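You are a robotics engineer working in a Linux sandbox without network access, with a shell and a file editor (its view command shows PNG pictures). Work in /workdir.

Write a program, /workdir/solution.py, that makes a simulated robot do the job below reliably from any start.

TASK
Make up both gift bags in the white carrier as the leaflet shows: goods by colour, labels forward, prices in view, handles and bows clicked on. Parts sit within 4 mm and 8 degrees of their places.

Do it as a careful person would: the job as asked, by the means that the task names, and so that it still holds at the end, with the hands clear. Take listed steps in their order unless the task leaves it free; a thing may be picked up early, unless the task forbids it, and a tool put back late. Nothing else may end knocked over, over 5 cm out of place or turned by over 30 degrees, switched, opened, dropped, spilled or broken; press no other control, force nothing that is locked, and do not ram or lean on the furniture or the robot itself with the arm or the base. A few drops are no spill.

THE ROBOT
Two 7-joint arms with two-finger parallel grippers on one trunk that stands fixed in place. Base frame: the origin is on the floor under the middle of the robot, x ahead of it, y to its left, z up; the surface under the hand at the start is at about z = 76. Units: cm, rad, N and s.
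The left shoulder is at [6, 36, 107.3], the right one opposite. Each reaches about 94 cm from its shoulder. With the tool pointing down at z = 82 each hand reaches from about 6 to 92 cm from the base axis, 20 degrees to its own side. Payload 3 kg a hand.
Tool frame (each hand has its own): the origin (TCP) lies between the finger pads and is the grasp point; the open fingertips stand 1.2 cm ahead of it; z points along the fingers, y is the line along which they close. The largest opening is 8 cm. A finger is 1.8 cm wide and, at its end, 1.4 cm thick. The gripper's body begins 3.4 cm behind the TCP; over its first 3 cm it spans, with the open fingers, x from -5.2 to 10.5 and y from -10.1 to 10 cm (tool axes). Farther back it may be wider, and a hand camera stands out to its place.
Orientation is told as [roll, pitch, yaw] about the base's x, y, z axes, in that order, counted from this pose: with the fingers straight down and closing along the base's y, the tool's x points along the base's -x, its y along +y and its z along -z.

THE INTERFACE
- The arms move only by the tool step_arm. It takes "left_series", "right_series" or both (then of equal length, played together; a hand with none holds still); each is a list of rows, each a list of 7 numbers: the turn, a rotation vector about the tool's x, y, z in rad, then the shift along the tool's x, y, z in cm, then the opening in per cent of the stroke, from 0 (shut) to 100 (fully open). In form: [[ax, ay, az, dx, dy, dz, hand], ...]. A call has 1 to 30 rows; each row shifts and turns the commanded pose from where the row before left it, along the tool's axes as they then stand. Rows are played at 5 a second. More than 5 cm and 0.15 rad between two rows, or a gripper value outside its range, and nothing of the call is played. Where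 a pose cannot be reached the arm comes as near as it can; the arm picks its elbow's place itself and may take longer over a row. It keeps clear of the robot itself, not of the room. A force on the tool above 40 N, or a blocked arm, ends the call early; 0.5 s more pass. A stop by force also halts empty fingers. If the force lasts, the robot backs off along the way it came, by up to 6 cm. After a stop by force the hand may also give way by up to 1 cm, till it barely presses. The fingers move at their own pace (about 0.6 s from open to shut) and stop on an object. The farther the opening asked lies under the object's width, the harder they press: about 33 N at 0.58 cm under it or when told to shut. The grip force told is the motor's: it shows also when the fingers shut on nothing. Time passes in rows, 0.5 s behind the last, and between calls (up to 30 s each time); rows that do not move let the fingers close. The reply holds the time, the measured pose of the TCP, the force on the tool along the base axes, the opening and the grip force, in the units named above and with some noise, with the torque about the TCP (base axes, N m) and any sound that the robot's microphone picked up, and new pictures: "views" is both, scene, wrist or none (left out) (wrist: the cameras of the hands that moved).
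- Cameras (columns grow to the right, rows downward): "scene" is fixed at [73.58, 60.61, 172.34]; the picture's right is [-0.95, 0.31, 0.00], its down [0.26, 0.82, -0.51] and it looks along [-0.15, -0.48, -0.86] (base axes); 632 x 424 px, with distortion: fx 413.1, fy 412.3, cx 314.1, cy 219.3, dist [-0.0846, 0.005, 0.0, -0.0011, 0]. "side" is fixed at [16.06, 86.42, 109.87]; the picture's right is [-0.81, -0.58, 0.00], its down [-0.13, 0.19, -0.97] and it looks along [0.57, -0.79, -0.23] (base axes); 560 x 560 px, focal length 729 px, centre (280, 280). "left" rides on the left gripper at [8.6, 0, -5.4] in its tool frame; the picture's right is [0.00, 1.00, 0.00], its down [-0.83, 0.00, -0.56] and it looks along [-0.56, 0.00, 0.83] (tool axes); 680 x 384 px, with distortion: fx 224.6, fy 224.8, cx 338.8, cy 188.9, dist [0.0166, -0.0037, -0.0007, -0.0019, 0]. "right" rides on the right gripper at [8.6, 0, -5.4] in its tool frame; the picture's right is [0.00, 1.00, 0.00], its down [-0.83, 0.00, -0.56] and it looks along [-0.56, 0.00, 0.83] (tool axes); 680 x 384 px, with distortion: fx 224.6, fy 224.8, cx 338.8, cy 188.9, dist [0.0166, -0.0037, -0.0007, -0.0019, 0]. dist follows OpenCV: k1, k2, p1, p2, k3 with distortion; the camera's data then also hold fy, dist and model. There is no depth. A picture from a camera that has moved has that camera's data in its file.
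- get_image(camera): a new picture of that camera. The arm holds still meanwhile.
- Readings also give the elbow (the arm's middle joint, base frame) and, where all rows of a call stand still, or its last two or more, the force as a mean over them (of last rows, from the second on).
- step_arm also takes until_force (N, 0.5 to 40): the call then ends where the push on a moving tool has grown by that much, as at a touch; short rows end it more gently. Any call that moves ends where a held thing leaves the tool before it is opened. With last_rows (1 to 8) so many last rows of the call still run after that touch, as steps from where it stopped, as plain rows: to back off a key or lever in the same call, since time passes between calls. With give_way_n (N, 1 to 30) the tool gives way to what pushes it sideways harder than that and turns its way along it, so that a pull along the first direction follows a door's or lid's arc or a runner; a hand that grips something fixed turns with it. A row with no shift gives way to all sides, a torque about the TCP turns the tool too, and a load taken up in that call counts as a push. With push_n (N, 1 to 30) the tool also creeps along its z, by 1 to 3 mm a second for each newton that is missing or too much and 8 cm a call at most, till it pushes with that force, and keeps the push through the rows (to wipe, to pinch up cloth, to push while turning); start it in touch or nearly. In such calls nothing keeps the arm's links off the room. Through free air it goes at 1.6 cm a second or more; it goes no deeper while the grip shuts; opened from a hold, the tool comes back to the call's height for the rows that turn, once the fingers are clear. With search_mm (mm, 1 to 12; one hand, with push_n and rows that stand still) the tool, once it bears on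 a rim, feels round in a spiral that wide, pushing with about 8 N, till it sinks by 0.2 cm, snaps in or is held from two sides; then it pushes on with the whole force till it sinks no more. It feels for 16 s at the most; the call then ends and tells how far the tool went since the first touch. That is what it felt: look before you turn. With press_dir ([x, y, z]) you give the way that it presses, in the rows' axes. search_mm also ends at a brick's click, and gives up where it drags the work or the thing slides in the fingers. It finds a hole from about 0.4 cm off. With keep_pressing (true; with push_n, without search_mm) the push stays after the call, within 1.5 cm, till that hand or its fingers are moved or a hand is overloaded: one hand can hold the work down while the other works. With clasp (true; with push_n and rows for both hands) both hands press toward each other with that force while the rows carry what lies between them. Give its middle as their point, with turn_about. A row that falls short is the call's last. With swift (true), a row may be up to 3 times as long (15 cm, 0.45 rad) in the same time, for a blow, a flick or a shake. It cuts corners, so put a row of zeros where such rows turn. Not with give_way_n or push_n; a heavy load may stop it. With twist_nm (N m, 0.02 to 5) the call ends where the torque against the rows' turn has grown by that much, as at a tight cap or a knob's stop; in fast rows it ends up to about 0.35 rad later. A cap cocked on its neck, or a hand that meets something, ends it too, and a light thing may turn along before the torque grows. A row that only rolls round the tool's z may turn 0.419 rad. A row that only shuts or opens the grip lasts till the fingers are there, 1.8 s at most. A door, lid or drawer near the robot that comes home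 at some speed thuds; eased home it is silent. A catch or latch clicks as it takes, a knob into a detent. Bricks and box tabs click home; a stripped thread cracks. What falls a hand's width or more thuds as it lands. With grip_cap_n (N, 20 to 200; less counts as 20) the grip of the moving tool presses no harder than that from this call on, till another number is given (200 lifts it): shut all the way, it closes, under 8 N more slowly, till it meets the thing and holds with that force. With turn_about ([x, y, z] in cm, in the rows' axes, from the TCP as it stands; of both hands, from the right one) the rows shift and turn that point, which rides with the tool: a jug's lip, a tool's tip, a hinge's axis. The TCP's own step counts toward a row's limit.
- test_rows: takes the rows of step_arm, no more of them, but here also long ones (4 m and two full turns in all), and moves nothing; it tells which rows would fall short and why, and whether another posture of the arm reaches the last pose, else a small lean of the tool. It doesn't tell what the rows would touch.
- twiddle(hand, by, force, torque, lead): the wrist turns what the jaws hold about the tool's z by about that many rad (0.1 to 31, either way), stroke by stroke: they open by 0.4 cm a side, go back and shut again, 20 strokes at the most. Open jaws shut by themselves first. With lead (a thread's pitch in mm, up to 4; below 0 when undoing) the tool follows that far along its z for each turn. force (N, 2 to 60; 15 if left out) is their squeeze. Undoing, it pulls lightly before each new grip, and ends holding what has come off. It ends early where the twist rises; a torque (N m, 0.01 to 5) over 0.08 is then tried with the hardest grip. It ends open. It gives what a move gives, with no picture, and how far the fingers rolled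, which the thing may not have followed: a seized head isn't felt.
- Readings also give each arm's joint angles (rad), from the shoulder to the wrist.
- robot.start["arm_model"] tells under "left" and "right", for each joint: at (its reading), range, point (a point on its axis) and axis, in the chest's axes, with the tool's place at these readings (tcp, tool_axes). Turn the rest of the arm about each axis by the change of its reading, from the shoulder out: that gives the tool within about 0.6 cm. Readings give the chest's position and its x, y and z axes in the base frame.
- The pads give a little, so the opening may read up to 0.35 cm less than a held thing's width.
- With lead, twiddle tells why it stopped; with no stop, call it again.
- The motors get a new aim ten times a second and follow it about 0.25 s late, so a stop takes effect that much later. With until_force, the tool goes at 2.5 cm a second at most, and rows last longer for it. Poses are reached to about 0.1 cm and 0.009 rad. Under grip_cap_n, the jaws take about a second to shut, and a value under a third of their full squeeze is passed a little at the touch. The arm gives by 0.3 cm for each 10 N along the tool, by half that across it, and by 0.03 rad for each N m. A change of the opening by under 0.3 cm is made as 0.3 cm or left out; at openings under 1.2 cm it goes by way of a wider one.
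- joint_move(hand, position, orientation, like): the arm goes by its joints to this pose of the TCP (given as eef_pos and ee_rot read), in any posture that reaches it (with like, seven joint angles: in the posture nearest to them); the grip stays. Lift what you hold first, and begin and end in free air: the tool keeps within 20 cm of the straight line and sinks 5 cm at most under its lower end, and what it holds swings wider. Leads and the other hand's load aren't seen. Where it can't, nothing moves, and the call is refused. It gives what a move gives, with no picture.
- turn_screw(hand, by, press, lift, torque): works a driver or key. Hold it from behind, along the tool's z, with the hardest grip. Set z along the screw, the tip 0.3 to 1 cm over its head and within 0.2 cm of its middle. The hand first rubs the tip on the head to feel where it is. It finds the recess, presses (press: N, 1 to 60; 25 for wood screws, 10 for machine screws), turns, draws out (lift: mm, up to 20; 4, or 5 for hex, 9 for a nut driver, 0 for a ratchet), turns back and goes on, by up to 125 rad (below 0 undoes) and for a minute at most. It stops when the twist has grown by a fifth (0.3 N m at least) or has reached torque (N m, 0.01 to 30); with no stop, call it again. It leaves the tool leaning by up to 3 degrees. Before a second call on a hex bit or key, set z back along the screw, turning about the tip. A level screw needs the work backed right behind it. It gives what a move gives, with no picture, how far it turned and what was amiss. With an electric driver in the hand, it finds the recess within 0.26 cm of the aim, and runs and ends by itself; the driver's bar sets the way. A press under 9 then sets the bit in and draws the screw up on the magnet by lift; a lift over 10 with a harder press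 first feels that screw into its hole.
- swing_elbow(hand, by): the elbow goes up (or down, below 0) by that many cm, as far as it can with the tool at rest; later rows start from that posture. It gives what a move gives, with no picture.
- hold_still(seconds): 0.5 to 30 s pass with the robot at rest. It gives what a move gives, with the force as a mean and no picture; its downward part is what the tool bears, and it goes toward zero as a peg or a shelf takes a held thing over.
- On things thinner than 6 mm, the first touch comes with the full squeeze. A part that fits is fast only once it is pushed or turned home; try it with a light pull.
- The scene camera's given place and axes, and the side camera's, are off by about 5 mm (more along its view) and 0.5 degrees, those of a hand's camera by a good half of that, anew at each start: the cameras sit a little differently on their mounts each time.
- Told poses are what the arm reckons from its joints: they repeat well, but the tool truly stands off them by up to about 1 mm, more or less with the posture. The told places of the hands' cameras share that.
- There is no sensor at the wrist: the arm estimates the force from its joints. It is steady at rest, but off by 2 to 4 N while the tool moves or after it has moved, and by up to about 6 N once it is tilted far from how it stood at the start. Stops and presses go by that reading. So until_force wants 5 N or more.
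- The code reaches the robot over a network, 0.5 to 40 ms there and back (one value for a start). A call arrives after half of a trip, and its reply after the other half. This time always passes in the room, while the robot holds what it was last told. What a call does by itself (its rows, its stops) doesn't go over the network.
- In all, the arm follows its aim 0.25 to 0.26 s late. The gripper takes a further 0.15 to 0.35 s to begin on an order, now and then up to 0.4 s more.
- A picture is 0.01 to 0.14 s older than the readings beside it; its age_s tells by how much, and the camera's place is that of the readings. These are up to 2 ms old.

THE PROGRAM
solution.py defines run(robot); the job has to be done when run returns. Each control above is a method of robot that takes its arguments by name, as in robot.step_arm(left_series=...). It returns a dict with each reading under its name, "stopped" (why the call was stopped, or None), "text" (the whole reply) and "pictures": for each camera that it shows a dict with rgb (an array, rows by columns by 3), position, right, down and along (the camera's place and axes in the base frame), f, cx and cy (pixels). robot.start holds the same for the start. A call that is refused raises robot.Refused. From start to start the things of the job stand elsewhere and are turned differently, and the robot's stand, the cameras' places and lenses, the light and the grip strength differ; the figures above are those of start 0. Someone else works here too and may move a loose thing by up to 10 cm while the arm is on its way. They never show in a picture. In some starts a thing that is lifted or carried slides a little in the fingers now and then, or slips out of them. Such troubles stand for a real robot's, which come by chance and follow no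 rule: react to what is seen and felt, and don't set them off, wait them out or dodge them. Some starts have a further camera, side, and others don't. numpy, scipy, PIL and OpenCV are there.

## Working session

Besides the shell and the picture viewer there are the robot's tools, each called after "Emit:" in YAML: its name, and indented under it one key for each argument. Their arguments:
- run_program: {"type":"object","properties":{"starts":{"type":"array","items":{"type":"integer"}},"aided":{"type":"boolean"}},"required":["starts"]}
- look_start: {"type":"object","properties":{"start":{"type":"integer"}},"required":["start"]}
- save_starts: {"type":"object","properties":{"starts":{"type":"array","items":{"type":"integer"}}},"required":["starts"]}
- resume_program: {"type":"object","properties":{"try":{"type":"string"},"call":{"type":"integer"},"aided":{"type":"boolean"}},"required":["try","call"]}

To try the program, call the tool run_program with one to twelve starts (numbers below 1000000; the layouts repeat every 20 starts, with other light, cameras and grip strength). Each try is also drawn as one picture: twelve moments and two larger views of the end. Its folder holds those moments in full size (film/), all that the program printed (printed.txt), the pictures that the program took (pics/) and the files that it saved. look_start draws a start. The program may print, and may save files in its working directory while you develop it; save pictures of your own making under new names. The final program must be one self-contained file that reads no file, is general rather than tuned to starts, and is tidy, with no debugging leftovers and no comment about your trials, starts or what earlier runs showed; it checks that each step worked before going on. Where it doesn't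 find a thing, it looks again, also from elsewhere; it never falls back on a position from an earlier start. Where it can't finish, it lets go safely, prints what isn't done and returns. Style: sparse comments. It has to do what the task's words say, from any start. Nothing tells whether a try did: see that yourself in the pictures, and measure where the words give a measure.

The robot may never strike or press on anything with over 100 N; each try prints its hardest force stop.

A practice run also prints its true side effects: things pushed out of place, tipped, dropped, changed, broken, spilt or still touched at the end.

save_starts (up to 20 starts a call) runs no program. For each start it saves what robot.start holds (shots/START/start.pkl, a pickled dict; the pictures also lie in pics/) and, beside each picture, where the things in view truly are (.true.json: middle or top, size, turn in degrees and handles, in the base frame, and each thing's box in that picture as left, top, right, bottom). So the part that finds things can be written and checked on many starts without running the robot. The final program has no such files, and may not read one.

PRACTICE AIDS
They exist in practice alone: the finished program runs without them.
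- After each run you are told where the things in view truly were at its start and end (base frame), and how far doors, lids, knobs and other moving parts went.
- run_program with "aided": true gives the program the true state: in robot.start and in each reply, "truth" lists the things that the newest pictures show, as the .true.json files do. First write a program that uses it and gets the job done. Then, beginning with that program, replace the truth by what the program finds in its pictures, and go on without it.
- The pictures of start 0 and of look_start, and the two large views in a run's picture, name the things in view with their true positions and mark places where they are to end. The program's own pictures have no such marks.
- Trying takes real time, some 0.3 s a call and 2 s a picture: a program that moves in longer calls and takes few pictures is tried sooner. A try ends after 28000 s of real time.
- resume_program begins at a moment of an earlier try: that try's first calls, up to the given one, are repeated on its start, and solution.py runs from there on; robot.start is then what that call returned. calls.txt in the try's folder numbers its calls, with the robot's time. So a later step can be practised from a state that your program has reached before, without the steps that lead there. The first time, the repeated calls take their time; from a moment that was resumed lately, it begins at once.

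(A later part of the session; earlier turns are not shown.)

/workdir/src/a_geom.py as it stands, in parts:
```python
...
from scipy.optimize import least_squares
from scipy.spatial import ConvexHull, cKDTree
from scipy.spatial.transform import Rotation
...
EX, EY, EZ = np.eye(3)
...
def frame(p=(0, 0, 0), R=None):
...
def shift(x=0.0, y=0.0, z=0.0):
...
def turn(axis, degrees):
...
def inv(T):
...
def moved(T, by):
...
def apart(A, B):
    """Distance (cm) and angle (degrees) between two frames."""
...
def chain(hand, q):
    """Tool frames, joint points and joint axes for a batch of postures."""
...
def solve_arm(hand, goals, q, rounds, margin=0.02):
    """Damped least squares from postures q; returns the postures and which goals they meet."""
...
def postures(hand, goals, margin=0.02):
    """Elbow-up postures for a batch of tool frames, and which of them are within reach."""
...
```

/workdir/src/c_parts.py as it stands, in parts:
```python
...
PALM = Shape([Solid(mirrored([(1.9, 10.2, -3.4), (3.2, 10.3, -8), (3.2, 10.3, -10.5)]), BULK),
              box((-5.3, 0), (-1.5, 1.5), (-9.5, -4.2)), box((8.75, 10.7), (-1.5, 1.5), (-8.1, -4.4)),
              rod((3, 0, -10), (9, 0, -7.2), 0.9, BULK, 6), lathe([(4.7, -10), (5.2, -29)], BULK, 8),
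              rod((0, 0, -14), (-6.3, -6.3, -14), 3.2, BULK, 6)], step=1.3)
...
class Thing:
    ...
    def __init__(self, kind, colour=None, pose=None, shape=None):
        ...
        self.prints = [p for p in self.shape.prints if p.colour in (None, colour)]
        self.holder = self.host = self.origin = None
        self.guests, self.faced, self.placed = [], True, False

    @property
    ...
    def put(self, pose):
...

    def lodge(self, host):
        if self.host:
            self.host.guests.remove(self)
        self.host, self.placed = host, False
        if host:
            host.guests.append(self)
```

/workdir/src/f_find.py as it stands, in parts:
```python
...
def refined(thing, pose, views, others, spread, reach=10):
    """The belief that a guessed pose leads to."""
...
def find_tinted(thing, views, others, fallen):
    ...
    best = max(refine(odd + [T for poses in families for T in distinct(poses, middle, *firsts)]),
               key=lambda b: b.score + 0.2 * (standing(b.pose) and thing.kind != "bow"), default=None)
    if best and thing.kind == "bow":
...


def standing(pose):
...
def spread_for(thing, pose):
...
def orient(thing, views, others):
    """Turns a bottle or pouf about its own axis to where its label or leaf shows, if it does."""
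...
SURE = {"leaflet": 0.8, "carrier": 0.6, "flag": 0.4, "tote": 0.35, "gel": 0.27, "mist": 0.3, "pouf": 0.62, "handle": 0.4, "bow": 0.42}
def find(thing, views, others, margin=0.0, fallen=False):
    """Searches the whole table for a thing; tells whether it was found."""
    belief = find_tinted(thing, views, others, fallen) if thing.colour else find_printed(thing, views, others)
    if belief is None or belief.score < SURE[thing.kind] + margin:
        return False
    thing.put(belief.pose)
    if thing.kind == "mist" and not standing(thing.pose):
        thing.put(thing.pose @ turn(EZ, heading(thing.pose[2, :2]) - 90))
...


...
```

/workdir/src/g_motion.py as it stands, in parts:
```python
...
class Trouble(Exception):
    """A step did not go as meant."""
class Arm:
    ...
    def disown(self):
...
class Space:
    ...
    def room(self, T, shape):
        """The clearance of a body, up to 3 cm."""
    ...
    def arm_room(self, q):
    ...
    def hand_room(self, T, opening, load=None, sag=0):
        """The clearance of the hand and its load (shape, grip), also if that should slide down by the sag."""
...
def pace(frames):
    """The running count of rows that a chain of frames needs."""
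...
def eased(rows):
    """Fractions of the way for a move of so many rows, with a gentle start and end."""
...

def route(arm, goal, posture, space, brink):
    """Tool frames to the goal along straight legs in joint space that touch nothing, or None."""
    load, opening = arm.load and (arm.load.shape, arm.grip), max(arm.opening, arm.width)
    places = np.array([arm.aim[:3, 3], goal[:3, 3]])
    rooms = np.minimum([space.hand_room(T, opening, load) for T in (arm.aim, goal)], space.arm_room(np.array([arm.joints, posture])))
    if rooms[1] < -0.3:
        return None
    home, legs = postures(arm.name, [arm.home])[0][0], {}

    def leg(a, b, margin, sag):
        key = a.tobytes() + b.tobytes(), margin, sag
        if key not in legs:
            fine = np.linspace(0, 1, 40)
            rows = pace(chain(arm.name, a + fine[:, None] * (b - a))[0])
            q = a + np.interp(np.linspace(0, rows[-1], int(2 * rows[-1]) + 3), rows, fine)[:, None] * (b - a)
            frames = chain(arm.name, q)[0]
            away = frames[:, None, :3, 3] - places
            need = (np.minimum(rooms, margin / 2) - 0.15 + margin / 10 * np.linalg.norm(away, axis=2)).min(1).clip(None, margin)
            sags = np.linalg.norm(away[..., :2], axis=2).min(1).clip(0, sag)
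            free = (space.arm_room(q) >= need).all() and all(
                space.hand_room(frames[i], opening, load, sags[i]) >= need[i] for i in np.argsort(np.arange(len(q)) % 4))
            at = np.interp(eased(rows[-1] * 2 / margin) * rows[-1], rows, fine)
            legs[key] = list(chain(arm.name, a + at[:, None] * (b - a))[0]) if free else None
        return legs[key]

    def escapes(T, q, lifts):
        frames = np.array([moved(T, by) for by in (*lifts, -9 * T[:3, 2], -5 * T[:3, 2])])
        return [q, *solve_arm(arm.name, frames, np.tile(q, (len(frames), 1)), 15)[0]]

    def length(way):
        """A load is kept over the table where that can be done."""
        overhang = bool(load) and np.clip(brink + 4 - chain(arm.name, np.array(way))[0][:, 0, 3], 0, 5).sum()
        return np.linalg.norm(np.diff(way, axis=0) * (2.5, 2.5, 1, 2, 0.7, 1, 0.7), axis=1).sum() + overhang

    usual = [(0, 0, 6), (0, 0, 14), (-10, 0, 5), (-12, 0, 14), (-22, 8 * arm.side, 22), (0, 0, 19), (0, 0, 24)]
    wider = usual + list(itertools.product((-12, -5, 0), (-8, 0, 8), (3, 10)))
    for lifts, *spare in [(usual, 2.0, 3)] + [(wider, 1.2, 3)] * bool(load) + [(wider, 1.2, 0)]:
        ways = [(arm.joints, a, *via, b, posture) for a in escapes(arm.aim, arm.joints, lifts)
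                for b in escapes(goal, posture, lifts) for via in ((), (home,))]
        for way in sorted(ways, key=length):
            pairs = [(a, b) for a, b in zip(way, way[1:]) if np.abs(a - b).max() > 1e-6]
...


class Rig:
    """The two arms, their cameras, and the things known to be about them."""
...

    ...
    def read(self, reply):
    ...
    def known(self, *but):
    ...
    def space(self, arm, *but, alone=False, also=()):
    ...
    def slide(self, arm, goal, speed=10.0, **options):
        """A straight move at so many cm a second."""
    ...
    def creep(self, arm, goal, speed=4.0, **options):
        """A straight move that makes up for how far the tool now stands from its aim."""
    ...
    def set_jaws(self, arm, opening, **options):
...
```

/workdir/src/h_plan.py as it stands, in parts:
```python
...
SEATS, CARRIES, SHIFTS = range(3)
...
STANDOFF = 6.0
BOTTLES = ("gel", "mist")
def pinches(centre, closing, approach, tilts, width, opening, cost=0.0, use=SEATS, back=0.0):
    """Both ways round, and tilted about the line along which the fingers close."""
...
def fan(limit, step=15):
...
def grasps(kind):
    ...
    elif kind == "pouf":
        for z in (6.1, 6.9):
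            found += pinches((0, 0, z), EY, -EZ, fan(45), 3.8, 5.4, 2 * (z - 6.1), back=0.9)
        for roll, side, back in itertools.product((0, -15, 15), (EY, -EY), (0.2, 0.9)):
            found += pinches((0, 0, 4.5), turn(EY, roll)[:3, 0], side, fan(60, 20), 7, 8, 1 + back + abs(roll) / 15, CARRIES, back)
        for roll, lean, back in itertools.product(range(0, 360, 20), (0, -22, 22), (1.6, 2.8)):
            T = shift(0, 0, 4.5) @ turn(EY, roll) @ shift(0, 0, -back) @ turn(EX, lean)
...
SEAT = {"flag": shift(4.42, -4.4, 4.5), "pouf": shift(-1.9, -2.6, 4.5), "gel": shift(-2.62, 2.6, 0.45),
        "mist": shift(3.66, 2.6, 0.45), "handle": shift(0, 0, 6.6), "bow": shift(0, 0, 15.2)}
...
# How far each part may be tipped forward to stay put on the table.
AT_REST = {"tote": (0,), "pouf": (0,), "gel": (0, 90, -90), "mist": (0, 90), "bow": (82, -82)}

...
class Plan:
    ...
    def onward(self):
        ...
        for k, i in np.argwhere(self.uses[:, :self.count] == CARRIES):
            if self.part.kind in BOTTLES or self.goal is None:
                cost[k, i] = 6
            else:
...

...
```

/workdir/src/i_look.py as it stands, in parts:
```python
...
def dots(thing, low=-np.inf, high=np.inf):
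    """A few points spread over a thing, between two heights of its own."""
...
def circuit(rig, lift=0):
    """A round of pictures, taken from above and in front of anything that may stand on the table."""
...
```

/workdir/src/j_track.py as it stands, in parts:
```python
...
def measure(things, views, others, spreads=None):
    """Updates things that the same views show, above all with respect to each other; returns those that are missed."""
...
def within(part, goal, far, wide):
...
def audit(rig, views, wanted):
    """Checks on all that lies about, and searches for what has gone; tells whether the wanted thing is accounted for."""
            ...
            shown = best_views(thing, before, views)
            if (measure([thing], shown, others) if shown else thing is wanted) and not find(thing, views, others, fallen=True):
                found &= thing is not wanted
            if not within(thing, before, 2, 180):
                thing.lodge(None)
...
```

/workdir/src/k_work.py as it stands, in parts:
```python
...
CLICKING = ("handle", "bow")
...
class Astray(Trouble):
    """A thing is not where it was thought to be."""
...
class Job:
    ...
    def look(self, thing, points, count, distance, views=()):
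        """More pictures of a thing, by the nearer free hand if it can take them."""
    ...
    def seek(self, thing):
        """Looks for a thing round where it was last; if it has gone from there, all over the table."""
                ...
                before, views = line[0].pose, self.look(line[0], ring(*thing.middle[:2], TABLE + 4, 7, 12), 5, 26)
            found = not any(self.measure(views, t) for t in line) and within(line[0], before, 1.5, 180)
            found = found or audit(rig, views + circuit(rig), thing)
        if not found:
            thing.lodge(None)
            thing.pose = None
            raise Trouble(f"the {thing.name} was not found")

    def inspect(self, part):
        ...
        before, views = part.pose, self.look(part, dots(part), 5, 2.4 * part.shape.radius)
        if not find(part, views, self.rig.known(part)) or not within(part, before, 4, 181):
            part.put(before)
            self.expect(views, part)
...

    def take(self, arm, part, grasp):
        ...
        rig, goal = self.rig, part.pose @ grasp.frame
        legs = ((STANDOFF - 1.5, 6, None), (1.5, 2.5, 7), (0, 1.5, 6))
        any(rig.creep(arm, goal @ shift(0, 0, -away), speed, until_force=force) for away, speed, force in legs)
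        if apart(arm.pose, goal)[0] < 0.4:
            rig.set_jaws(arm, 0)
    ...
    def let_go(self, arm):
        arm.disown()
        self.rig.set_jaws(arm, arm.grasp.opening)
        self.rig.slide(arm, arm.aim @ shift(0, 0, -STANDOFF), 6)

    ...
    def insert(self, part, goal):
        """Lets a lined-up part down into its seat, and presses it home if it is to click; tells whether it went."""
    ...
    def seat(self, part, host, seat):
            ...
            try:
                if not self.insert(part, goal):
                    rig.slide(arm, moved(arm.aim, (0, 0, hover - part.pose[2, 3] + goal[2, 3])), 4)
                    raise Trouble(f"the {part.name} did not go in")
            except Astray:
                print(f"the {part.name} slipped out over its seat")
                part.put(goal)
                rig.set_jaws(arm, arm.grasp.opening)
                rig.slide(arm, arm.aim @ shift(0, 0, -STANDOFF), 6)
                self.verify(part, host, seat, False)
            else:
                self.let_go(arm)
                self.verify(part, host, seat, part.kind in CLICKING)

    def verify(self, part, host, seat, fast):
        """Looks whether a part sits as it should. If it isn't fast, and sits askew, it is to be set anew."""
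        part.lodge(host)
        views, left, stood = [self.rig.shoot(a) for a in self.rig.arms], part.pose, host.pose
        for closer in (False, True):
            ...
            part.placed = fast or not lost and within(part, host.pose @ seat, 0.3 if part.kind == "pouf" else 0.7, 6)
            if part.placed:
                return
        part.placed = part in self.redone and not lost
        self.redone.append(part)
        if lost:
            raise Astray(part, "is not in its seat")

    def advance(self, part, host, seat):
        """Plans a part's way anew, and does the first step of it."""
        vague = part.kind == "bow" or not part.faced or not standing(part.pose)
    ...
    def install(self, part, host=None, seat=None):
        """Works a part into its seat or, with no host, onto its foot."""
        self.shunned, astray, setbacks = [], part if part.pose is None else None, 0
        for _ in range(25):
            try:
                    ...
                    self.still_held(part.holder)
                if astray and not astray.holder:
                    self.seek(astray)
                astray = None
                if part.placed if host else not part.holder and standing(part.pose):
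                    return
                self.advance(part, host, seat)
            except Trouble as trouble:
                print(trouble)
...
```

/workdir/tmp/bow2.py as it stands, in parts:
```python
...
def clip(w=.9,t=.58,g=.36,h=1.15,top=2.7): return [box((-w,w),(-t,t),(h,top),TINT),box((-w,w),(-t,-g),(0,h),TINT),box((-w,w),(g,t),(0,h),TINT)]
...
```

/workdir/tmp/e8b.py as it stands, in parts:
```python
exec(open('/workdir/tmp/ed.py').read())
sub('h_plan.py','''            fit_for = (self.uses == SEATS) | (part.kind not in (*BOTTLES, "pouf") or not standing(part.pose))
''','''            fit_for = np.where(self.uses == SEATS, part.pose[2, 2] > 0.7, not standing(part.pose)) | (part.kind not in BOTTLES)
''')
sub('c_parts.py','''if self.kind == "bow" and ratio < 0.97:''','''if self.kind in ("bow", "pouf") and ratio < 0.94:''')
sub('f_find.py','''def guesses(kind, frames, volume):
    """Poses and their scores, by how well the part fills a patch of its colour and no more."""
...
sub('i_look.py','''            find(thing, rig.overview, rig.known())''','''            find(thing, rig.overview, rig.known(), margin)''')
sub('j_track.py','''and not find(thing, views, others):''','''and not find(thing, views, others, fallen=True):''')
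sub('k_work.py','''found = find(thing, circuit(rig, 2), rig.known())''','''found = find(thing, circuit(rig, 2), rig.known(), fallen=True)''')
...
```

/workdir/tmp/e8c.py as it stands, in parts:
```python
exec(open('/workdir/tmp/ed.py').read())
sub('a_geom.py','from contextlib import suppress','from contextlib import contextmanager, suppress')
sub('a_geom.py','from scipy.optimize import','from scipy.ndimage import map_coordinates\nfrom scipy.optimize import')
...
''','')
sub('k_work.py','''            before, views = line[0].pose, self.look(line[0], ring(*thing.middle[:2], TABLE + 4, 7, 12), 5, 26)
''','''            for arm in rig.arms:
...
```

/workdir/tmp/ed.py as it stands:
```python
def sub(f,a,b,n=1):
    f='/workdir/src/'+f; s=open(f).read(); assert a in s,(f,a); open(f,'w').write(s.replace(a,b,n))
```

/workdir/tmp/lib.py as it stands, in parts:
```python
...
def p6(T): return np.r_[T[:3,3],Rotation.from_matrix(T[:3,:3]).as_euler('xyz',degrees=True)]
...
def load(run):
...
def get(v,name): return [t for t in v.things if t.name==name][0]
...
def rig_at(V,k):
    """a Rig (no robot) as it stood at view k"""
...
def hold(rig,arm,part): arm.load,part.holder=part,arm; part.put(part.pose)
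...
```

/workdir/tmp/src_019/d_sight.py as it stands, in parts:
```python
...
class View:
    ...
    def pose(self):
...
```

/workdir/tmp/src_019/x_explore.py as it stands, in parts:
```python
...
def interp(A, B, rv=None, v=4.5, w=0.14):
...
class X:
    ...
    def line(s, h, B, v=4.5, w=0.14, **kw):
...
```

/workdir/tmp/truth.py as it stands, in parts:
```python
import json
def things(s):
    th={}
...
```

View /workdir/tmp/o.png

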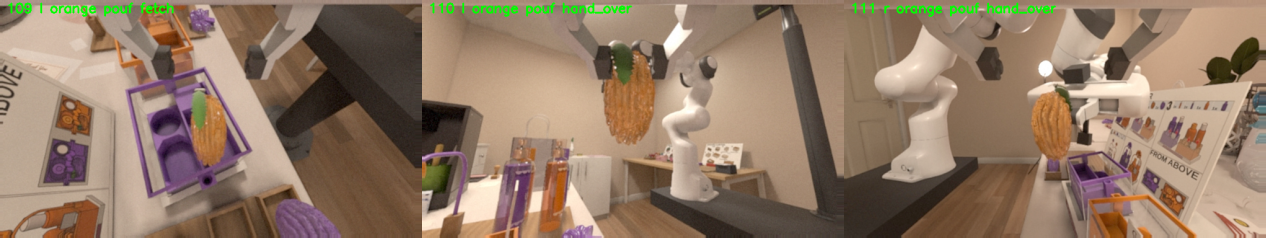

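```bash
cd /workdir && export OMP_NUM_THREADS=1 OPENBLAS_NUM_THREADS=1 && cp -r src tmp/src_020 && python - <<'E'
exec(open('tmp/ed.py').read())
sub('c_parts.py','''        self.holder = self.host = self.origin = None
        self.guests, self.faced, self.placed = [], True, False
''','''        self.holder = self.host = self.origin = self.seat = None
        self.guests, self.faced, self.placed, self.adrift = [], True, False, False
''')
sub('c_parts.py','''    def lodge(self, host):
        if self.host:
            self.host.guests.remove(self)
        self.host, self.placed = host, False
''','''    def lodge(self, host, seat=None):
        if self.host:
            self.host.guests.remove(self)
        self.host, self.seat, self.placed, self.adrift = host, seat, False, False
''')
# find: least support
sub('f_find.py','''               key=lambda b: b.score + 0.2 * (standing(b.pose) and thing.kind != "bow"), default=None)''',
'''               key=lambda b: (b.support > 40, b.score + 0.2 * (standing(b.pose) and thing.kind != "bow")), default=None)''')
sub('f_find.py','''    if belief is None or belief.score < SURE[thing.kind] + margin:
        return False
    thing.put(belief.pose)
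''','''    if belief is None or belief.score < SURE[thing.kind] + margin or belief.support < 40:
        return False
    thing.lodge(None)
    thing.put(belief.pose)
''')
sub('j_track.py','''            if (measure([thing], shown, others) if shown else thing is wanted) and not find(thing, views, others, fallen=True):
                found &= thing is not wanted
''','''            missed = thing.adrift or (measure([thing], shown, others) if shown else thing is wanted)
            if missed and not find(thing, views, others, fallen=True):
                found &= thing is not wanted
''')
sub('k_work.py','''            found = not any(self.measure(views, t) for t in line) and within(line[0], before, 1.5, 180)
            found = found or audit(rig, views + circuit(rig), thing)
''','''            found = not any(t.adrift or self.measure(views, t) for t in line) and within(line[0], before, 1.5, 180)
            found = found or audit(rig, views + circuit(rig), thing)
            if thing.host and not within(thing, thing.host.pose @ thing.seat, 0.8, 8):
                thing.placed = False
''')
sub('k_work.py','''        legs = ((STANDOFF - 1.5, 6, None), (1.5, 2.5, 7), (0, 1.5, 6))
        any(rig.creep(arm, goal @ shift(0, 0, -away), speed, until_force=force) for away, speed, force in legs)
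''','''        for away, speed, force in ((STANDOFF - 1.5, 6, None), (1.5, 2.5, 7), (0, 1.5, 6)):
            # The force reading is rough, so a touch counts only if it comes twice.
            target = goal @ shift(0, 0, -away)
            if all(apart(arm.pose, target)[0] > 0.4 and rig.creep(arm, target, speed, until_force=force) for _ in range(2)):
                break
''')
sub('k_work.py','''            arm.disown()
            raise Astray(part, "slipped out of the hand")
''','''            part.adrift = True
            self.let_go(arm)
            raise Astray(part, "slipped out of the hand")
''')
sub('k_work.py','''            try:
                if not self.insert(part, goal):
                    rig.slide(arm, moved(arm.aim, (0, 0, hover - part.pose[2, 3] + goal[2, 3])), 4)
                    raise Trouble(f"the {part.name} did not go in")
            except Astray:
                print(f"the {part.name} slipped out over its seat")
                part.put(goal)
                rig.set_jaws(arm, arm.grasp.opening)
                rig.slide(arm, arm.aim @ shift(0, 0, -STANDOFF), 6)
                self.verify(part, host, seat, False)
            else:
                self.let_go(arm)
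                self.verify(part, host, seat, part.kind in CLICKING)
''','''            if not self.insert(part, goal):
                rig.slide(arm, moved(arm.aim, (0, 0, hover - part.pose[2, 3] + goal[2, 3])), 4)
                raise Trouble(f"the {part.name} did not go in")
            self.let_go(arm)
            self.verify(part, host, seat, part.kind in CLICKING)

    def trace(self, part, host, seat):
        """Looks whether a part that slipped out over its seat has dropped into it."""
        part.put(host.pose @ seat)
        if part.kind in BOTTLES:
            orient(part, self.look(part, dots(part), 4, 20), self.rig.known(part))
        self.verify(part, host, seat, False)
        part.placed &= part.kind not in CLICKING
''')
sub('k_work.py','''        part.lodge(host)
        views, left, stood''','''        part.lodge(host, seat)
        views, left, stood''')
sub('k_work.py','''        if lost:
            raise Astray(part, "is not in its seat")
''','''        if lost:
            part.lodge(None)
            part.adrift = True
            raise Astray(part, "is not in its seat")
''')
sub('k_work.py','''                if astray and not astray.holder:
                    self.seek(astray)
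                astray = None
                if part.placed if host else not part.holder and standing(part.pose):
                    return
                self.advance(part, host, seat)
''','''                if host and part.adrift and np.linalg.norm((part.pose - host.pose @ seat)[:2, 3]) < 1.5 and setbacks == 1:
                    self.trace(part, host, seat)
                elif astray and not astray.holder:
                    self.seek(astray)
                astray = None
                if part.placed if host else not part.holder and standing(part.pose):
                    return
                if host and host.kind != "carrier" and not host.placed:
                    break
                self.advance(part, host, seat)
''')
sub('h_plan.py','''        for z in (6.1, 6.9):
            found += pinches((0, 0, z), EY, -EZ, fan(45), 3.8, 5.4, 2 * (z - 6.1), back=0.9)
        for roll, side, back in itertools.product((0, -15, 15), (EY, -EY), (0.2, 0.9)):
            found += pinches((0, 0, 4.5), turn(EY, roll)[:3, 0], side, fan(60, 20), 7, 8, 1 + back + abs(roll) / 15, CARRIES, back)
''','''        for z in (5.7, 6.1, 6.9):
            found += pinches((0, 0, z), EY, -EZ, fan(45), 3.8, 5.4, 2 * (z - 5.7), back=0.9)
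        for roll, side, back in itertools.product(fan(24, 12), (EY, -EY), (0.2, 0.9)):
            found += pinches((0, 0, 4.5), turn(EY, roll)[:3, 0], side, fan(60, 10), 7, 8, 1 + back + abs(roll) / 15, CARRIES, back)
''')
sub('h_plan.py','"pouf": (0,), "gel"','"pouf": (0, 85, -85), "gel"')
sub('h_plan.py','''            if self.part.kind in BOTTLES or self.goal is None:
''','''            erects = self.part.kind == "pouf" and self.options[i].frame[2, 2] < -0.6
            if erects or self.part.kind in BOTTLES or self.goal is None:
''')
E
grep -n "lodge" src/*.py; python tmp/why2.py 20 100 77 'purple pouf' 'purple tote' 2>&1| grep -A3 slack | cut -c1-200; python tmp/why2.py 20 102 77 'purple pouf' 'purple tote' 2>&1| cut -c1-200
```

```text
src/c_parts.py:152:    def lodge(self, host, seat=None):
src/f_find.py:229:    thing.lodge(None)
src/j_track.py:105:                thing.lodge(None)
src/k_work.py:74:            thing.lodge(None)
src/k_work.py:97:                part.lodge(None)
src/k_work.py:257:        part.lodge(host, seat)
src/k_work.py:272:            part.lodge(None)
src/x_dev.py:94:        t.faced = s[3]; t.lodge(None if s[4] is None else rig.things[s[4]]); t.placed = s[4] is not None
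slack 0 now [0 0] last [22 10] None
slack 1 now [13  4] last [26 14] Step(cost=np.float64(10.225195833783957), arm=<x.Arm object at 0x7f35944a8830>, grasp=Grasp(frame=array([[ 0.  , -1.  ,  0.  ,  0.  ],
       [ 0.17, -0.  ,  0.98, -0.89],
       [-0.98, -0.  ,  0.17,  4.34],
       [ 0.  ,  0.  ,  0.  ,  1.  ]]), width=7, opening=8, cost=np.float64(1.94), use=1), action='pass', pose=array([[-0.88, -0.44, -0.16, 60.77],
[64.52 15.94 77.24 81.38  4.7  30.24]
left reachable 161 of 303
   #322 u1 w7.0 tips 0.46(carrier) palm 0.61(tray) arm 1.7 z [ 0.44 -0.6  -0.67] y [-0.74 -0.67  0.11] [66.41 12.67 78.52]
   #324 u1 w7.0 tips 0.53(carrier) palm 0.50(purple tote) arm 4.2 z [ 0.34 -0.51 -0.79] y [-0.74 -0.67  0.11] [66.5  12.59 78.63]
   #312 u1 w7.0 tips -0.02(carrier) palm 0.13(purple tote) arm 3.7 z [ 0.34 -0.51 -0.79] y [-0.74 -0.67  0.11] [66.74 12.23 78.07]
   #325 u1 w7.0 tips 0.64(carrier) palm -0.23(purple tote) arm 11.2 z [ 0.24 -0.41 -0.88] y [ 0.74  0.67 -0.11] [66.6  12.5  78.71]
   #326 u1 w7.0 tips 0.64(carrier) palm -0.23(purple tote) arm 9.6 z [ 0.24 -0.41 -0.88] y [-0.74 -0.67  0.11] [66.6  12.5  78.71]
right reachable 77 of 303
   #325 u1 w7.0 tips 0.64(carrier) palm -0.23(purple tote) arm 13.3 z [ 0.24 -0.41 -0.88] y [ 0.74  0.67 -0.11] [66.6  12.5  78.71]
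   #326 u1 w7.0 tips 0.64(carrier) palm -0.23(purple tote) arm 13.5 z [ 0.24 -0.41 -0.88] y [-0.74 -0.67  0.11] [66.6  12.5  78.71]
   #314 u1 w7.0 tips 0.02(carrier) palm -0.50(purple tote) arm 12.8 z [ 0.24 -0.41 -0.88] y [-0.74 -0.67  0.11] [66.76 12.21 78.09]
   #313 u1 w7.0 tips 0.02(carrier) palm -0.50(purple tote) arm 12.7 z [ 0.24 -0.41 -0.88] y [ 0.74  0.67 -0.11] [66.76 12.21 78.09]
   #327 u1 w7.0 tips 0.66(carrier) palm -1.06(purple tote) arm 15.3 z [ 0.12 -0.29 -0.95] y [ 0.74  0.67 -0.11] [66.7  12.39 78.77]
slack 0 now [1 0] last [22  0] Step(cost=np.float64(20.490248210696148), arm=<x.Arm object at 0x7fc31caa0830>, grasp=Grasp(frame=array([[ 0.16, -0.98,  0.13, -0.12],
       [ 0.64, -0.  , -0.77,  0.69],
       [ 0.75,  0.21,  0.63,  3.93],
       [ 0.  ,  0.  ,  0.  ,  1.  ]]), width=7, opening=8, cost=np.float64(3.3400000000000003), use=1), action='rest', pose=array([[ 0.  , -0.09,  1.  , 61.22],
       [ 1.  ,  0.  , -0.  , -1.84],
       [ 0.  ,  1.  ,  0.09, 77.68],
       [ 0.  ,  0.  ,  0.  ,  1.  ]]), taken=None)
L 6.0 [ -0.12   0.69   3.93  18.3  -48.53  76.08] 7 fits 0 / 0 other 47
slack 1 now [2 0] last [26  0] Step(cost=np.float64(18.228727089212526), arm=<x.Arm object at 0x7fc31caa0830>, grasp=Grasp(frame=array([[ 0.18, -0.98,  0.1 , -0.09],
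       [ 0.5 , -0.  , -0.87,  0.78],
       [ 0.85,  0.21,  0.49,  4.06],
       [ 0.  ,  0.  ,  0.  ,  1.  ]]), width=7, opening=8, cost=np.float64(3.06), use=1), action='rest', pose=array([[ 0.  , -0.09,  1.  , 61.22],
       [ 1.  ,  0.  , -0.  , -1.84],
       [ 0.  ,  1.  ,  0.09, 77.68],
       [ 0.  ,  0.  ,  0.  ,  1.  ]]), taken=None)
L 4.7 [ -0.09   0.78   4.06  23.03 -57.9   70.2 ] 7 fits 0 / 0 other 23
L 5.4 [ -0.12   0.69   3.93  18.3  -48.53  76.08] 7 fits 0 / 0 other 47
```

```bash
cd /workdir && export OMP_NUM_THREADS=1 OPENBLAS_NUM_THREADS=1 && python - <<'E'
exec(open('tmp/ed.py').read())
sub('f_find.py','''    thing.lodge(None)
    thing.put(belief.pose)
''','''    thing.put(belief.pose)
    thing.adrift = False
''')
sub('c_parts.py','self.host, self.seat, self.placed, self.adrift = host, seat, False, False','self.host, self.seat, self.placed = host, seat, False')
sub('k_work.py','''            self.verify(part, host, seat, part.kind in CLICKING)

    def trace(self, part, host, seat):
        """Looks whether a part that slipped out over its seat has dropped into it."""
        part.put(host.pose @ seat)
        if part.kind in BOTTLES:
            orient(part, self.look(part, dots(part), 4, 20), self.rig.known(part))
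        self.verify(part, host, seat, False)
        part.placed &= part.kind not in CLICKING
''','''            if not self.verify(part, host, seat, part.kind in CLICKING):
                raise Astray(part, "is not in its seat")

    def dropped_in(self, part, host, seat, clicked):
        """Looks whether a part that slipped out over its seat has dropped into it."""
        goal = host.pose @ seat
        if np.linalg.norm((part.pose - goal)[:2, 3]) > 1.5:
            return False
        part.put(goal)
        if part.kind in BOTTLES:
            orient(part, self.look(part, dots(part), 4, 20), self.rig.known(part))
        part.adrift = not self.verify(part, host, seat, clicked)
        if part.adrift or part.kind in CLICKING and not clicked:
            part.lodge(*(None, None) if part.adrift else (host, seat))
        return not part.adrift
''')
sub('k_work.py','''        """Looks whether a part sits as it should. If it isn't fast, and sits askew, it is to be set anew."""
''','''        """Tells whether a part is in its seat. If it isn't fast there, and sits askew, it is to be set anew."""
''')
sub('k_work.py','''            if part.placed:
                return
        part.placed = part in self.redone and not lost
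        self.redone.append(part)
        if lost:
            part.lodge(None)
            part.adrift = True
            raise Astray(part, "is not in its seat")
''','''            if part.placed:
                return True
        part.placed = part in self.redone and not lost
        self.redone.append(part)
        return not lost
''')
sub('k_work.py','''                if host and part.adrift and np.linalg.norm((part.pose - host.pose @ seat)[:2, 3]) < 1.5 and setbacks == 1:
                    self.trace(part, host, seat)
                elif astray and not astray.holder:
''','''                if astray is part and host and part.adrift and self.dropped_in(part, host, seat, self.rig.clicks > clicks):
                    astray = None
                if astray and not astray.holder:
''')
sub('k_work.py','''        self.shunned, astray, setbacks = [], part if part.pose is None else None, 0
''','''        self.shunned, astray, setbacks, clicks = [], part if part.pose is None or part.adrift else None, 0, self.rig.clicks
''')
sub('k_work.py','''            thing.pose = None
''','''            thing.pose, thing.adrift = None, False
''')
sub('x_dev.py',"t.lodge(None if s[4] is None else rig.things[s[4]]);","t.lodge(None if s[4] is None else rig.things[s[4]], None if s[4] is None else inv(rig.things[s[4]].pose) @ t.pose);")
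E
python tmp/tr.py 20 104 'DROP orange mist' 'HANDLE INSTALL' | cut -c1-150 | grep "orange mist" | head; python tmp/tr.py 20 106 'DROP purple mist' 'HANDLE INSTALL' | cut -c1-170 | grep "purple mist\|TOUCH" | head -50
```

```text
   DROP orange mist [74.52 -13.54 94.59|-0.1 -0.4 -88.8]
 orange mist seek
    fit [109, 110, 111, 112, 113] orange mist s0.07/0.07 n31 d [-0.00 -0.00 -0.00|0.0 0.0 0.0] err [-0.15 0.12 19.2 ] yaw 0.2 t0.4/0 LOST
    fit [112, 121, 110, 109, 119, 127, 111, 113] orange mist s0.09/0.10 n84 d [-0.00 -0.00 -0.00|0.0 0.0 0.0] err [-0.15 0.12 19.2 ] yaw 0.2 t0.4/0 LO
    find orange mist False s0.31 err [-0.15 0.12 19.2 ] yaw 0.2 t0.4/0
   !! seek Trouble the orange mist was not found
 = orange mist None False real 1509s
 orange mist seek
    find orange mist True s0.41 [78.25 -9.25 76.08|-0.1 -0.3 96.2] unfaced err [3.55 4.3 -1.32] yaw -174.8 t0.3/0
 orange mist inspect
   DROP purple mist [73.93 -12.02 92.74|-0.8 6.8 -90.1]
 purple mist seek
    fit [87, 88, 89, 90, 91] purple mist s0.06/0.03 n11 d [-0.00 0.00 -0.00|0.0 0.0 0.0] err [0.54 -3.54 17.63] yaw -0.1 t6.7/14 LOST
    fit [99, 91, 87, 89, 97, 88, 105, 90] purple mist s0.08/0.07 n51 d [-0.00 0.00 -0.00|0.0 0.0 0.0] err [0.54 -3.54 17.63] yaw -0.1 t6.7/14 LOST
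    find purple mist True s0.71 [73.97 -12.17 77.36|14.5 -0.0 -169.7] unfaced err [0.03 -0.07 0.05] yaw -79.7 t14.5/14
 purple mist inspect
    find purple mist True s0.38 [73.52 -10.09 76.62|0.8 -1.0 154.0] unfaced err [0.23 -0.34 -0.39] yaw -116.0 t1.3/14
 purple mist fetch left seat c0.9 w3.1 [0.00 0.00 16.90|180.0 15.0 -45.0]
    fit [111] purple mist s0.25 n47 d [0.00 -0.00 0.00|0.0 0.0 0.0] err [0.23 -0.34 -0.39] yaw -116.0 t1.3/14 LOST
   !! fetch Astray the purple mist is not where it was
 purple mist seek
    fit [112, 113, 114, 115, 116] purple mist s0.35/0.36 n342 d [0.00 -0.00 0.00|0.0 0.0 0.0] err [0.23 -0.34 -0.39] yaw -116.0 t1.3/14 LOST
    fit [115, 130, 113, 112, 128, 114, 122, 129] purple mist s0.32/0.31 n491 d [0.00 -0.00 0.00|0.0 0.0 0.0] err [0.23 -0.34 -0.39] yaw -116.0 t1.3/14 LOST
    find purple mist True s0.61 [74.00 -12.22 77.43|14.9 0.0 -168.6] unfaced err [0. -0.08 0.1 ] yaw -78.6 t14.9/14
 purple mist inspect
    find purple mist False s0.32 unfaced err [0. -0.08 0.1 ] yaw -78.6 t14.9/14
    fit [133, 134, 135, 136, 137] purple mist s0.53/0.54 n557 d [0.03 0.02 -0.05|0.2 -0.5 0.9] err [-0.02 -0.11 0.06] yaw -77.8 t15.1/14 
 purple mist fetch left seat c1.0 w3.1 [0.00 0.00 16.90|-180.0 0.0 -165.0]
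    fit [138] purple mist s0.31 n57 d [0.00 0.00 0.00|0.0 0.0 0.0] err [-0.02 -0.11 0.06] yaw -77.8 t15.1/14 LOST
   !! fetch Astray the purple mist is not where it was
 purple mist seek
    fit [139, 140, 141, 142, 143] purple mist s0.62/0.59 n443 d [-0.03 -0.11 0.07|-1.4 0.1 1.4] err [-0.02 0.02 0.1 ] yaw -76.4 t13.8/14 
 purple mist inspect
    find purple mist True s0.34 [73.46 -10.24 76.00|0.5 -0.2 145.8] unfaced err [0.03 -0.49 -1. ] yaw -124.2 t0.5/14
 purple mist fetch left seat c0.9 w3.1 [0.00 0.00 16.90|180.0 15.0 -30.0]
    fit [149] purple mist s0.15 n29 d [-0.00 0.00 -0.00|0.0 0.0 0.0] err [0.03 -0.49 -1. ] yaw -124.2 t0.5/14 LOST
  #480 1071.9 l 6 {uf6} [73.53 -10.03 93.32] F [-2.8 -1.1 0.4] w 5.28 TOUCH r6
   !! fetch Astray the purple mist could not be taken
 = purple mist [24.31 -2.83 -1.47|0.5 -0.1 -123.4] False real 1778s
  #505 1131.9 r 10 {uf6} [76.43 -3.33 94.56] F [1.1 0.4 0.5] w 3.24 TOUCH r7
 purple mist fetch left seat c1.5 w3.1 [0.00 0.00 16.90|180.0 15.0 -45.0]
    fit [156] purple mist s0.24 n41 d [-0.00 0.00 -0.00|0.0 0.0 0.0] err [-0.47 1.91 -0.8 ] yaw -123.2 t0.5/0 LOST
   !! fetch Astray the purple mist is not where it was
 purple mist seek
    fit [157, 158, 159, 160, 161] purple mist s0.30/0.28 n264 d [-0.00 0.00 -0.00|0.0 0.0 0.0] err [-0.47 1.91 -0.8 ] yaw -123.2 t0.5/0 LOST
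    fit [159, 175, 157, 173, 167, 174, 160, 177] purple mist s0.30/0.35 n520 d [-0.00 0.00 -0.00|0.0 0.0 0.0] err [-0.47 1.91 -0.8 ] yaw -123.2 t0.5/0 LOST
    find purple mist True s0.58 [74.01 -12.26 76.83|-0.2 -0.3 -90.4] err [0.04 -0.12 0.03] yaw 0.6 t0.3/0
 purple mist fetch left seat c1.2 w3.1 [0.00 0.00 16.90|180.0 15.0 -150.0]
    fit [178] purple mist s0.36 n80 d [0.00 -0.00 -0.00|0.0 0.0 0.0] err [0.04 -0.12 0.03] yaw 0.6 t0.3/0 LOST
 purple mist seat
   !! seat Trouble no free way for the purple mist
 purple mist seat
   !! seat Trouble no free way for the purple mist
 purple mist seat
   !! seat Trouble no free way for the purple mist
 purple mist seat
   !! seat Trouble no free way for the purple mist
 purple mist put_down
 purple mist rest
  #575 1296.7 l 11 {uf6} [59.97 1.92 92.92] F [-4.2 -1.6 -1.4] w 3.21 TOUCH r8
```

```bash
cd /workdir && export OMP_NUM_THREADS=1 OPENBLAS_NUM_THREADS=1 && python - <<'E'
exec(open('tmp/ed.py').read())
sub('k_work.py','''        if not find(part, views, self.rig.known(part)) or not within(part, before, 4, 181):
''','''        others = self.rig.known(part)
        lead = refined(part, before, views, others, spread_for(part, before)).score - SURE[part.kind] - 0.05
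        if not find(part, views, others, max(lead, 0)) or not within(part, before, 4, 181):
''')
E
grep -n -A22 "fit \[178\] purple mist" runs/020_start106/trace.txt | cut -c1-150
python - <<'E'
exec(open('tmp/lib.py').read())
V=load('/workdir/runs/020_start106'); k=178; rig=rig_at(V,k); p=get(V[k],'purple mist'); a=rig.left
print(p6(p.pose),p6(a.pose),a.joints)
g=[g for g in grasps('mist') if apart(p.pose@g.frame@shift(0,0,-6),a.pose)[0]<.5 and apart(p.pose@g.frame,a.pose)[1]<3][0]
T=moved(p.pose@g.frame,(0,0,2.5)); a.aim=a.pose=T; a.joints=solve_arm('left',T[None],a.joints[None],20)[0][0]; p.pose=moved(p.pose,(0,0,2.5)); hold(rig,a,p); a.width=3.2;a.opening=0; a.grasp=g
goal=moved(get(V[k],'purple tote').pose@SEAT['mist'],(0,0,12))@inv(a.grip); q,ok=postures('left',[goal],.08); print(q,ok,a.joints)
sp=rig.space(a); load_=(p.shape,a.grip)
print([sp.hand_room(T,3.2,load_) for T in (a.aim,goal)], sp.arm_room(np.array([a.joints,q[0]])))
for h in (2,4,6,10,14,19): 
    U=moved(a.aim,(0,0,h)); print(h,sp.room(U,PALM),sp.room(U@a.grip,p.shape), solve_arm('left',U[None],a.joints[None],15)[1])
r=route(a,goal,q[0],sp,rig.brink); print(r and len(r))
E
```

```text
772:    fit [178] purple mist s0.36 n80 d [0.00 -0.00 -0.00|0.0 0.0 0.0] err [ 0.04 -0.12  0.03] yaw 0.6 tilt 0.3/0 LOST
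773-  #562 1260.3 l 3  [ 73.47 -11.13  98.05] F [-3.9 -0.6  1. ] w 5.28 
774-  #563 1262.2 l 7 {'until_force': 7} [ 73.91 -11.86  95.17] F [-3.9 -0.6  1.4] w 5.28 
775-  #564 1264.0 l 6 {'until_force': 6} [ 73.98 -12.23  93.7 ] F [-3.4 -1.9  1. ] w 5.28 
776-  #565 1265.8 l 2  [ 73.98 -12.24  93.71] F [-3.1 -0.8  1.4] w 3.21 
777-  #566 1267.2 l 4  [ 74.   -12.21  96.25] F [-3.5 -0.5 -2.3] w 3.21 
778-  #567 1268.3 l 3  [ 74.  -12.2  96.2] F [-3.5 -0.5 -2.3] w 3.21 
779- purple mist seat
780-   !! seat Trouble no free way for the purple mist
781-  #568 1271.5 l 3  [ 74.   -12.2   96.21] F [-3.5 -0.5 -2.3] w 3.21 
782- purple mist seat
783-   !! seat Trouble no free way for the purple mist
784-  #569 1274.7 l 3  [ 74.   -12.2   96.21] F [-3.5 -0.5 -2.2] w 3.21 
785- purple mist seat
786-   !! seat Trouble no free way for the purple mist
787-  #570 1277.9 l 3  [ 74.   -12.2   96.21] F [-3.5 -0.5 -2.3] w 3.21 
788- purple mist seat
789-   !! seat Trouble no free way for the purple mist
790- purple mist put_down
791- purple mist rest
792-  #571 1291.4 l 30  [60.12  1.93 95.28] F [-3.5 -1.4 -0.8] w 3.21 
793-  #572 1292.2 l 1  [60.12  1.94 95.3 ] F [-3.6 -1.4 -0.8] w 3.21 
794-  #573 1293.1 l 2 {'until_force': 6} [59.95  1.93 94.96] F [-4.1 -0.1 -0.9] w 3.21 
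[ 74.01 -12.26  76.83  -0.16  -0.27 -90.35] [  73.43  -10.83   99.53 -179.48   14.95  119.67] [ 0.47  0.89  0.21  0.99 -0.04  1.04 -0.46]
[[ 0.22  0.5   0.06  1.45  0.19  1.01 -0.88]] [ True] [ 0.5   0.99  0.19  0.89 -0.04  1.03 -0.45]
[np.float64(1.1239477037870156), np.float64(0.8965504512906719)] [29.99 41.17]
2 3.0 1.1349260393563414 [ True]
4 3.0 1.219157528609041 [ True]
6 3.0 1.705777080967107 [ True]
10 3.0 3.0 [ True]
14 3.0 3.0 [False]
19 3.0 3.0 [False]
None
```

```bash
cd /workdir && export OMP_NUM_THREADS=1 OPENBLAS_NUM_THREADS=1 && cat > tmp/t7.py <<'E'
exec(open('tmp/lib.py').read())
V=load('/workdir/runs/020_start106'); k=178; rig=rig_at(V,k); p=get(V[k],'purple mist'); a=rig.left
g=[g for g in grasps('mist') if apart(p.pose@g.frame@shift(0,0,-6),a.pose)[0]<.5 and apart(p.pose@g.frame,a.pose)[1]<3][0]
T=moved(p.pose@g.frame,(0,0,2.5)); a.aim=a.pose=T; a.joints=solve_arm('left',T[None],a.joints[None],20)[0][0]; p.pose=moved(p.pose,(0,0,2.5)); hold(rig,a,p); a.width=3.2;a.opening=0; a.grasp=g
goal=moved(get(V[k],'purple tote').pose@SEAT['mist'],(0,0,12))@inv(a.grip); q,ok=postures('left',[goal],.08)
sp=rig.space(a); load_=(p.shape,a.grip)
for nm,T0,q0 in (('start',a.aim,a.joints),('goal',goal,q[0])):
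  for by in [(0,0,6),(0,0,10),(0,0,14),(-5,0,10),(-12,0,10),(-12,0,14)]:
    U=moved(T0,by); q1,o=solve_arm('left',U[None],q0[None],15); F=chain('left',q0+np.linspace(0,1,9)[:,None]*(q1[0]-q0))[0]
    print(nm,by,o,np.array([sp.hand_room(f,3.2,load_) for f in F]).round(1), np.array([(f@a.grip)[:2,3]-(T0@a.grip)[:2,3] for f in F[[4,8]]]).ravel())
t=time.time(); r=route(a,goal,q[0],sp,rig.brink); print(r and len(r),time.time()-t)
E
python tmp/t7.py
```

```text
start (0, 0, 6) [ True] [1.1 1.2 1.2 1.2 1.3 1.3 1.3 1.4 1.7] [ 0.09 -0.03 -0.01  0.  ]
start (0, 0, 10) [ True] [1.1 1.3 1.5 1.7 1.8 2.3 2.7 3.  3. ] [ 0.54 -0.09 -0.03  0.02]
start (0, 0, 14) [False] [1.1 0.9 0.7 0.5 0.6 0.6 1.1 1.7 1.8] [-1.25  0.74 -3.58  1.67]
start (-5, 0, 10) [ True] [ 1.1  0.6  0.2 -0.2  0.3  1.4  3.   3.   3. ] [-2.28 -0.24 -5.    0.  ]
start (-12, 0, 10) [ True] [ 1.1 -0.  -1.1 -0.6  0.7  1.9  3.   3.   3. ] [ -5.44  -0.96 -12.     0.  ]
start (-12, 0, 14) [ True] [ 1.1 -0.  -0.6  0.9  3.   3.   3.   3.   3. ] [ -5.39  -0.92 -12.     0.  ]
goal (0, 0, 6) [ True] [0.9 0.9 1.4 1.5 2.2 2.3 2.3 2.3 2.3] [ 0.08 -0.04 -0.01  0.  ]
goal (0, 0, 10) [ True] [0.9 1.3 1.6 2.4 2.4 2.4 3.  3.  3. ] [ 0.27 -0.13 -0.    0.  ]
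goal (0, 0, 14) [ True] [0.9 1.4 2.5 2.6 3.  3.  3.  3.  3. ] [ 0.59 -0.28 -0.    0.  ]
goal (-5, 0, 10) [ True] [0.9 1.4 1.8 2.5 2.8 3.  3.  3.  3. ] [-2.3  -0.09 -5.    0.  ]
goal (-12, 0, 10) [ True] [0.9 1.5 2.4 3.  3.  3.  3.  3.  3. ] [ -5.64  -0.27 -12.     0.  ]
goal (-12, 0, 14) [ True] [0.9 1.5 3.  3.  3.  3.  3.  3.  3. ] [ -5.52  -0.3  -12.     0.  ]
None 2.064039468765259
```

```bash
cd /workdir && export OMP_NUM_THREADS=1 OPENBLAS_NUM_THREADS=1 && sed -n 1,25p src/a_geom.py && python - <<'E'
exec(open('tmp/ed.py').read())
s=open('src/g_motion.py').read()
i=s.index('def route('); j=s.index('class Rig:')
s=s[:i]+'''def route(arm, goal, posture, space, brink):
    """Tool frames to the goal along straight legs in joint space that touch nothing, or None."""
    load, opening = arm.load and (arm.load.shape, arm.grip), max(arm.opening, arm.width)
    ends, stances = np.array([arm.aim, goal]), np.array([arm.joints, posture])
    rooms = np.minimum([space.hand_room(T, opening, load) for T in ends], space.arm_room(stances))
    if rooms[1] < -0.3:
        return None

    def free(q, margin, sag):
        """Whether postures keep the margin; less is asked near the ends."""
        frames = chain(arm.name, q)[0]
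        away = frames[:, None, :3, 3] - ends[:, :3, 3]
        need = (np.minimum(rooms, margin / 2) - 0.15 + margin / 10 * np.linalg.norm(away, axis=2)).min(1).clip(None, margin)
        sags = np.linalg.norm(away[..., :2], axis=2).min(1).clip(0, sag)
        return (space.arm_room(q) >= need).all() and all(
            space.hand_room(frames[i], opening, load, sags[i]) >= need[i] for i in np.argsort(np.arange(len(q)) % 4))

    def leg(a, b, margin, sag):
        fine = np.linspace(0, 1, 40)
        rows = pace(chain(arm.name, a + fine[:, None] * (b - a))[0])
        along = lambda fractions: a + np.interp(fractions * rows[-1], rows, fine)[:, None] * (b - a)
        if free(along(np.linspace(0, 1, int(2 * rows[-1]) + 3)), margin, sag):
            return list(chain(arm.name, along(eased(rows[-1] * 2 / margin)))[0])

    def search(lifts, *spare):
        """The shortest way by postures near the two ends; a load is kept over the table where that can be done."""
        stops = [postures(arm.name, [arm.home])[0][0]]
        for T, q in zip(ends, stances):
            frames = np.array([moved(T, by) for by in (*lifts, -9 * T[:3, 2], -5 * T[:3, 2])])
            stops += list(solve_arm(arm.name, frames, np.tile(q, (len(frames), 1)), 15)[0])
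        stops, legs = np.array([*stances, *(q for q in stops if free(q[None], *spare))]), {}
        lengths = np.linalg.norm((stops[:, None] - stops) * (2.5, 2.5, 1, 2, 0.7, 1, 0.7), axis=2) + 0.05
        lengths += bool(load) * np.clip(brink + 4 - chain(arm.name, stops)[0][:, 0, 3], 0, 5)
        for _ in range(400):
            before, way = dijkstra(lengths, indices=0, return_predecessors=True)[1], [1]
            while way[0] > 0:
                way.insert(0, before[way[0]])
            if way[0] < 0:
                break
            pairs = list(zip(way, way[1:]))
            for i, j in pairs[:1] + pairs[:0:-1]:
                legs[i, j] = legs.get((i, j)) or leg(stops[i], stops[j], *spare)
                if not legs[i, j]:
                    lengths[i, j] = lengths[j, i] = np.inf
                    break
            else:
                return [T for pair in pairs for T in legs[pair]][:-1] + [goal]

    usual = [(0, 0, 6), (0, 0, 14), (-10, 0, 5), (-12, 0, 14), (-22, 8 * arm.side, 22), (0, 0, 19), (0, 0, 24)]
    wider = usual + list(itertools.product((-12, -5, 0), (-8, 0, 8), (3, 10)))
    tries = [(usual, 2.0, 3)] + [(wider, 1.2, 3)] * bool(load) + [(wider, 1.2, 0)]
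    return next(filter(None, (search(*terms) for terms in tries)), None)


'''+s[j:]
open('src/g_motion.py','w').write(s)
sub('a_geom.py','from scipy.spatial import','from scipy.sparse.csgraph import dijkstra\nfrom scipy.spatial import')
E
python tmp/t7.py | tail -1
```

```text
import base64
import itertools
import zlib
from collections import namedtuple
from contextlib import contextmanager, suppress
from functools import lru_cache

import cv2
import numpy as np
from scipy.ndimage import map_coordinates
from scipy.optimize import least_squares
from scipy.spatial import ConvexHull, cKDTree
from scipy.spatial.transform import Rotation

HANDS = ("left", "right")
COLOURS = ("purple", "orange")
TABLE = 76.0
EX, EY, EZ = np.eye(3)


# ---------------------------------------------------------------- frames

def frame(p=(0, 0, 0), R=None):
    T = np.eye(4)
    T[:3, 3] = p
29 0.6629793643951416
```

```bash
cd /workdir && export OMP_NUM_THREADS=1 OPENBLAS_NUM_THREADS=1 && cat > tmp/t8.py <<'E'
exec(open('tmp/lib.py').read())
s=open('tmp/src_020/g_motion.py').read(); exec(s[s.index('def route('):s.index('class Rig:')].replace('def route(','def route0('))
V=load('/workdir/runs/'+sys.argv[1]); R=[]
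rig=rig_at(V,20)
for k in range(20,len(V)-1,2):
    h=V[k+1].hand; g=V[k+1].log['poses'][h]
    if apart(g,V[k].log['poses'][h])[0]<3: continue
    rig.things=V[k].things
    for a in rig.arms: a.aim=a.pose=V[k].log['poses'][a.name]; a.joints=V[k].log['joints'][a.name]; a.width=a.opening=V[k].log['widths'][a.name]
    a=getattr(rig,h); q,ok=postures(h,[g],.05)
    if not ok[0]: continue
    sp=rig.space(a); o=[]
    for f in (route0,route):
        t=time.time(); r=f(a,g,q[0],sp,rig.brink); o+=[len(r) if r else 0,time.time()-t]
    R.append(o)
R=np.array(R); both=(R[:,0]>0)&(R[:,2]>0); print(len(R),'found',(R[:,[0,2]]>0).sum(0),'rows',R[both][:,[0,2]].mean(0),'time',R[:,[1,3]].mean(0),R[:,[1,3]].max(0), 'lost',((R[:,0]>0)&(R[:,2]==0)).sum())
E
python tmp/t8.py 020_start114 & python tmp/t8.py 020_start113; wait
```

```text
70 found [69 69] rows [18.19 18.14] time [0.08 0.07] [1.15 1.31] lost 0
81 found [79 78] rows [19.72 19.56] time [0.1  0.09] [1.37 1.38] lost 1
```

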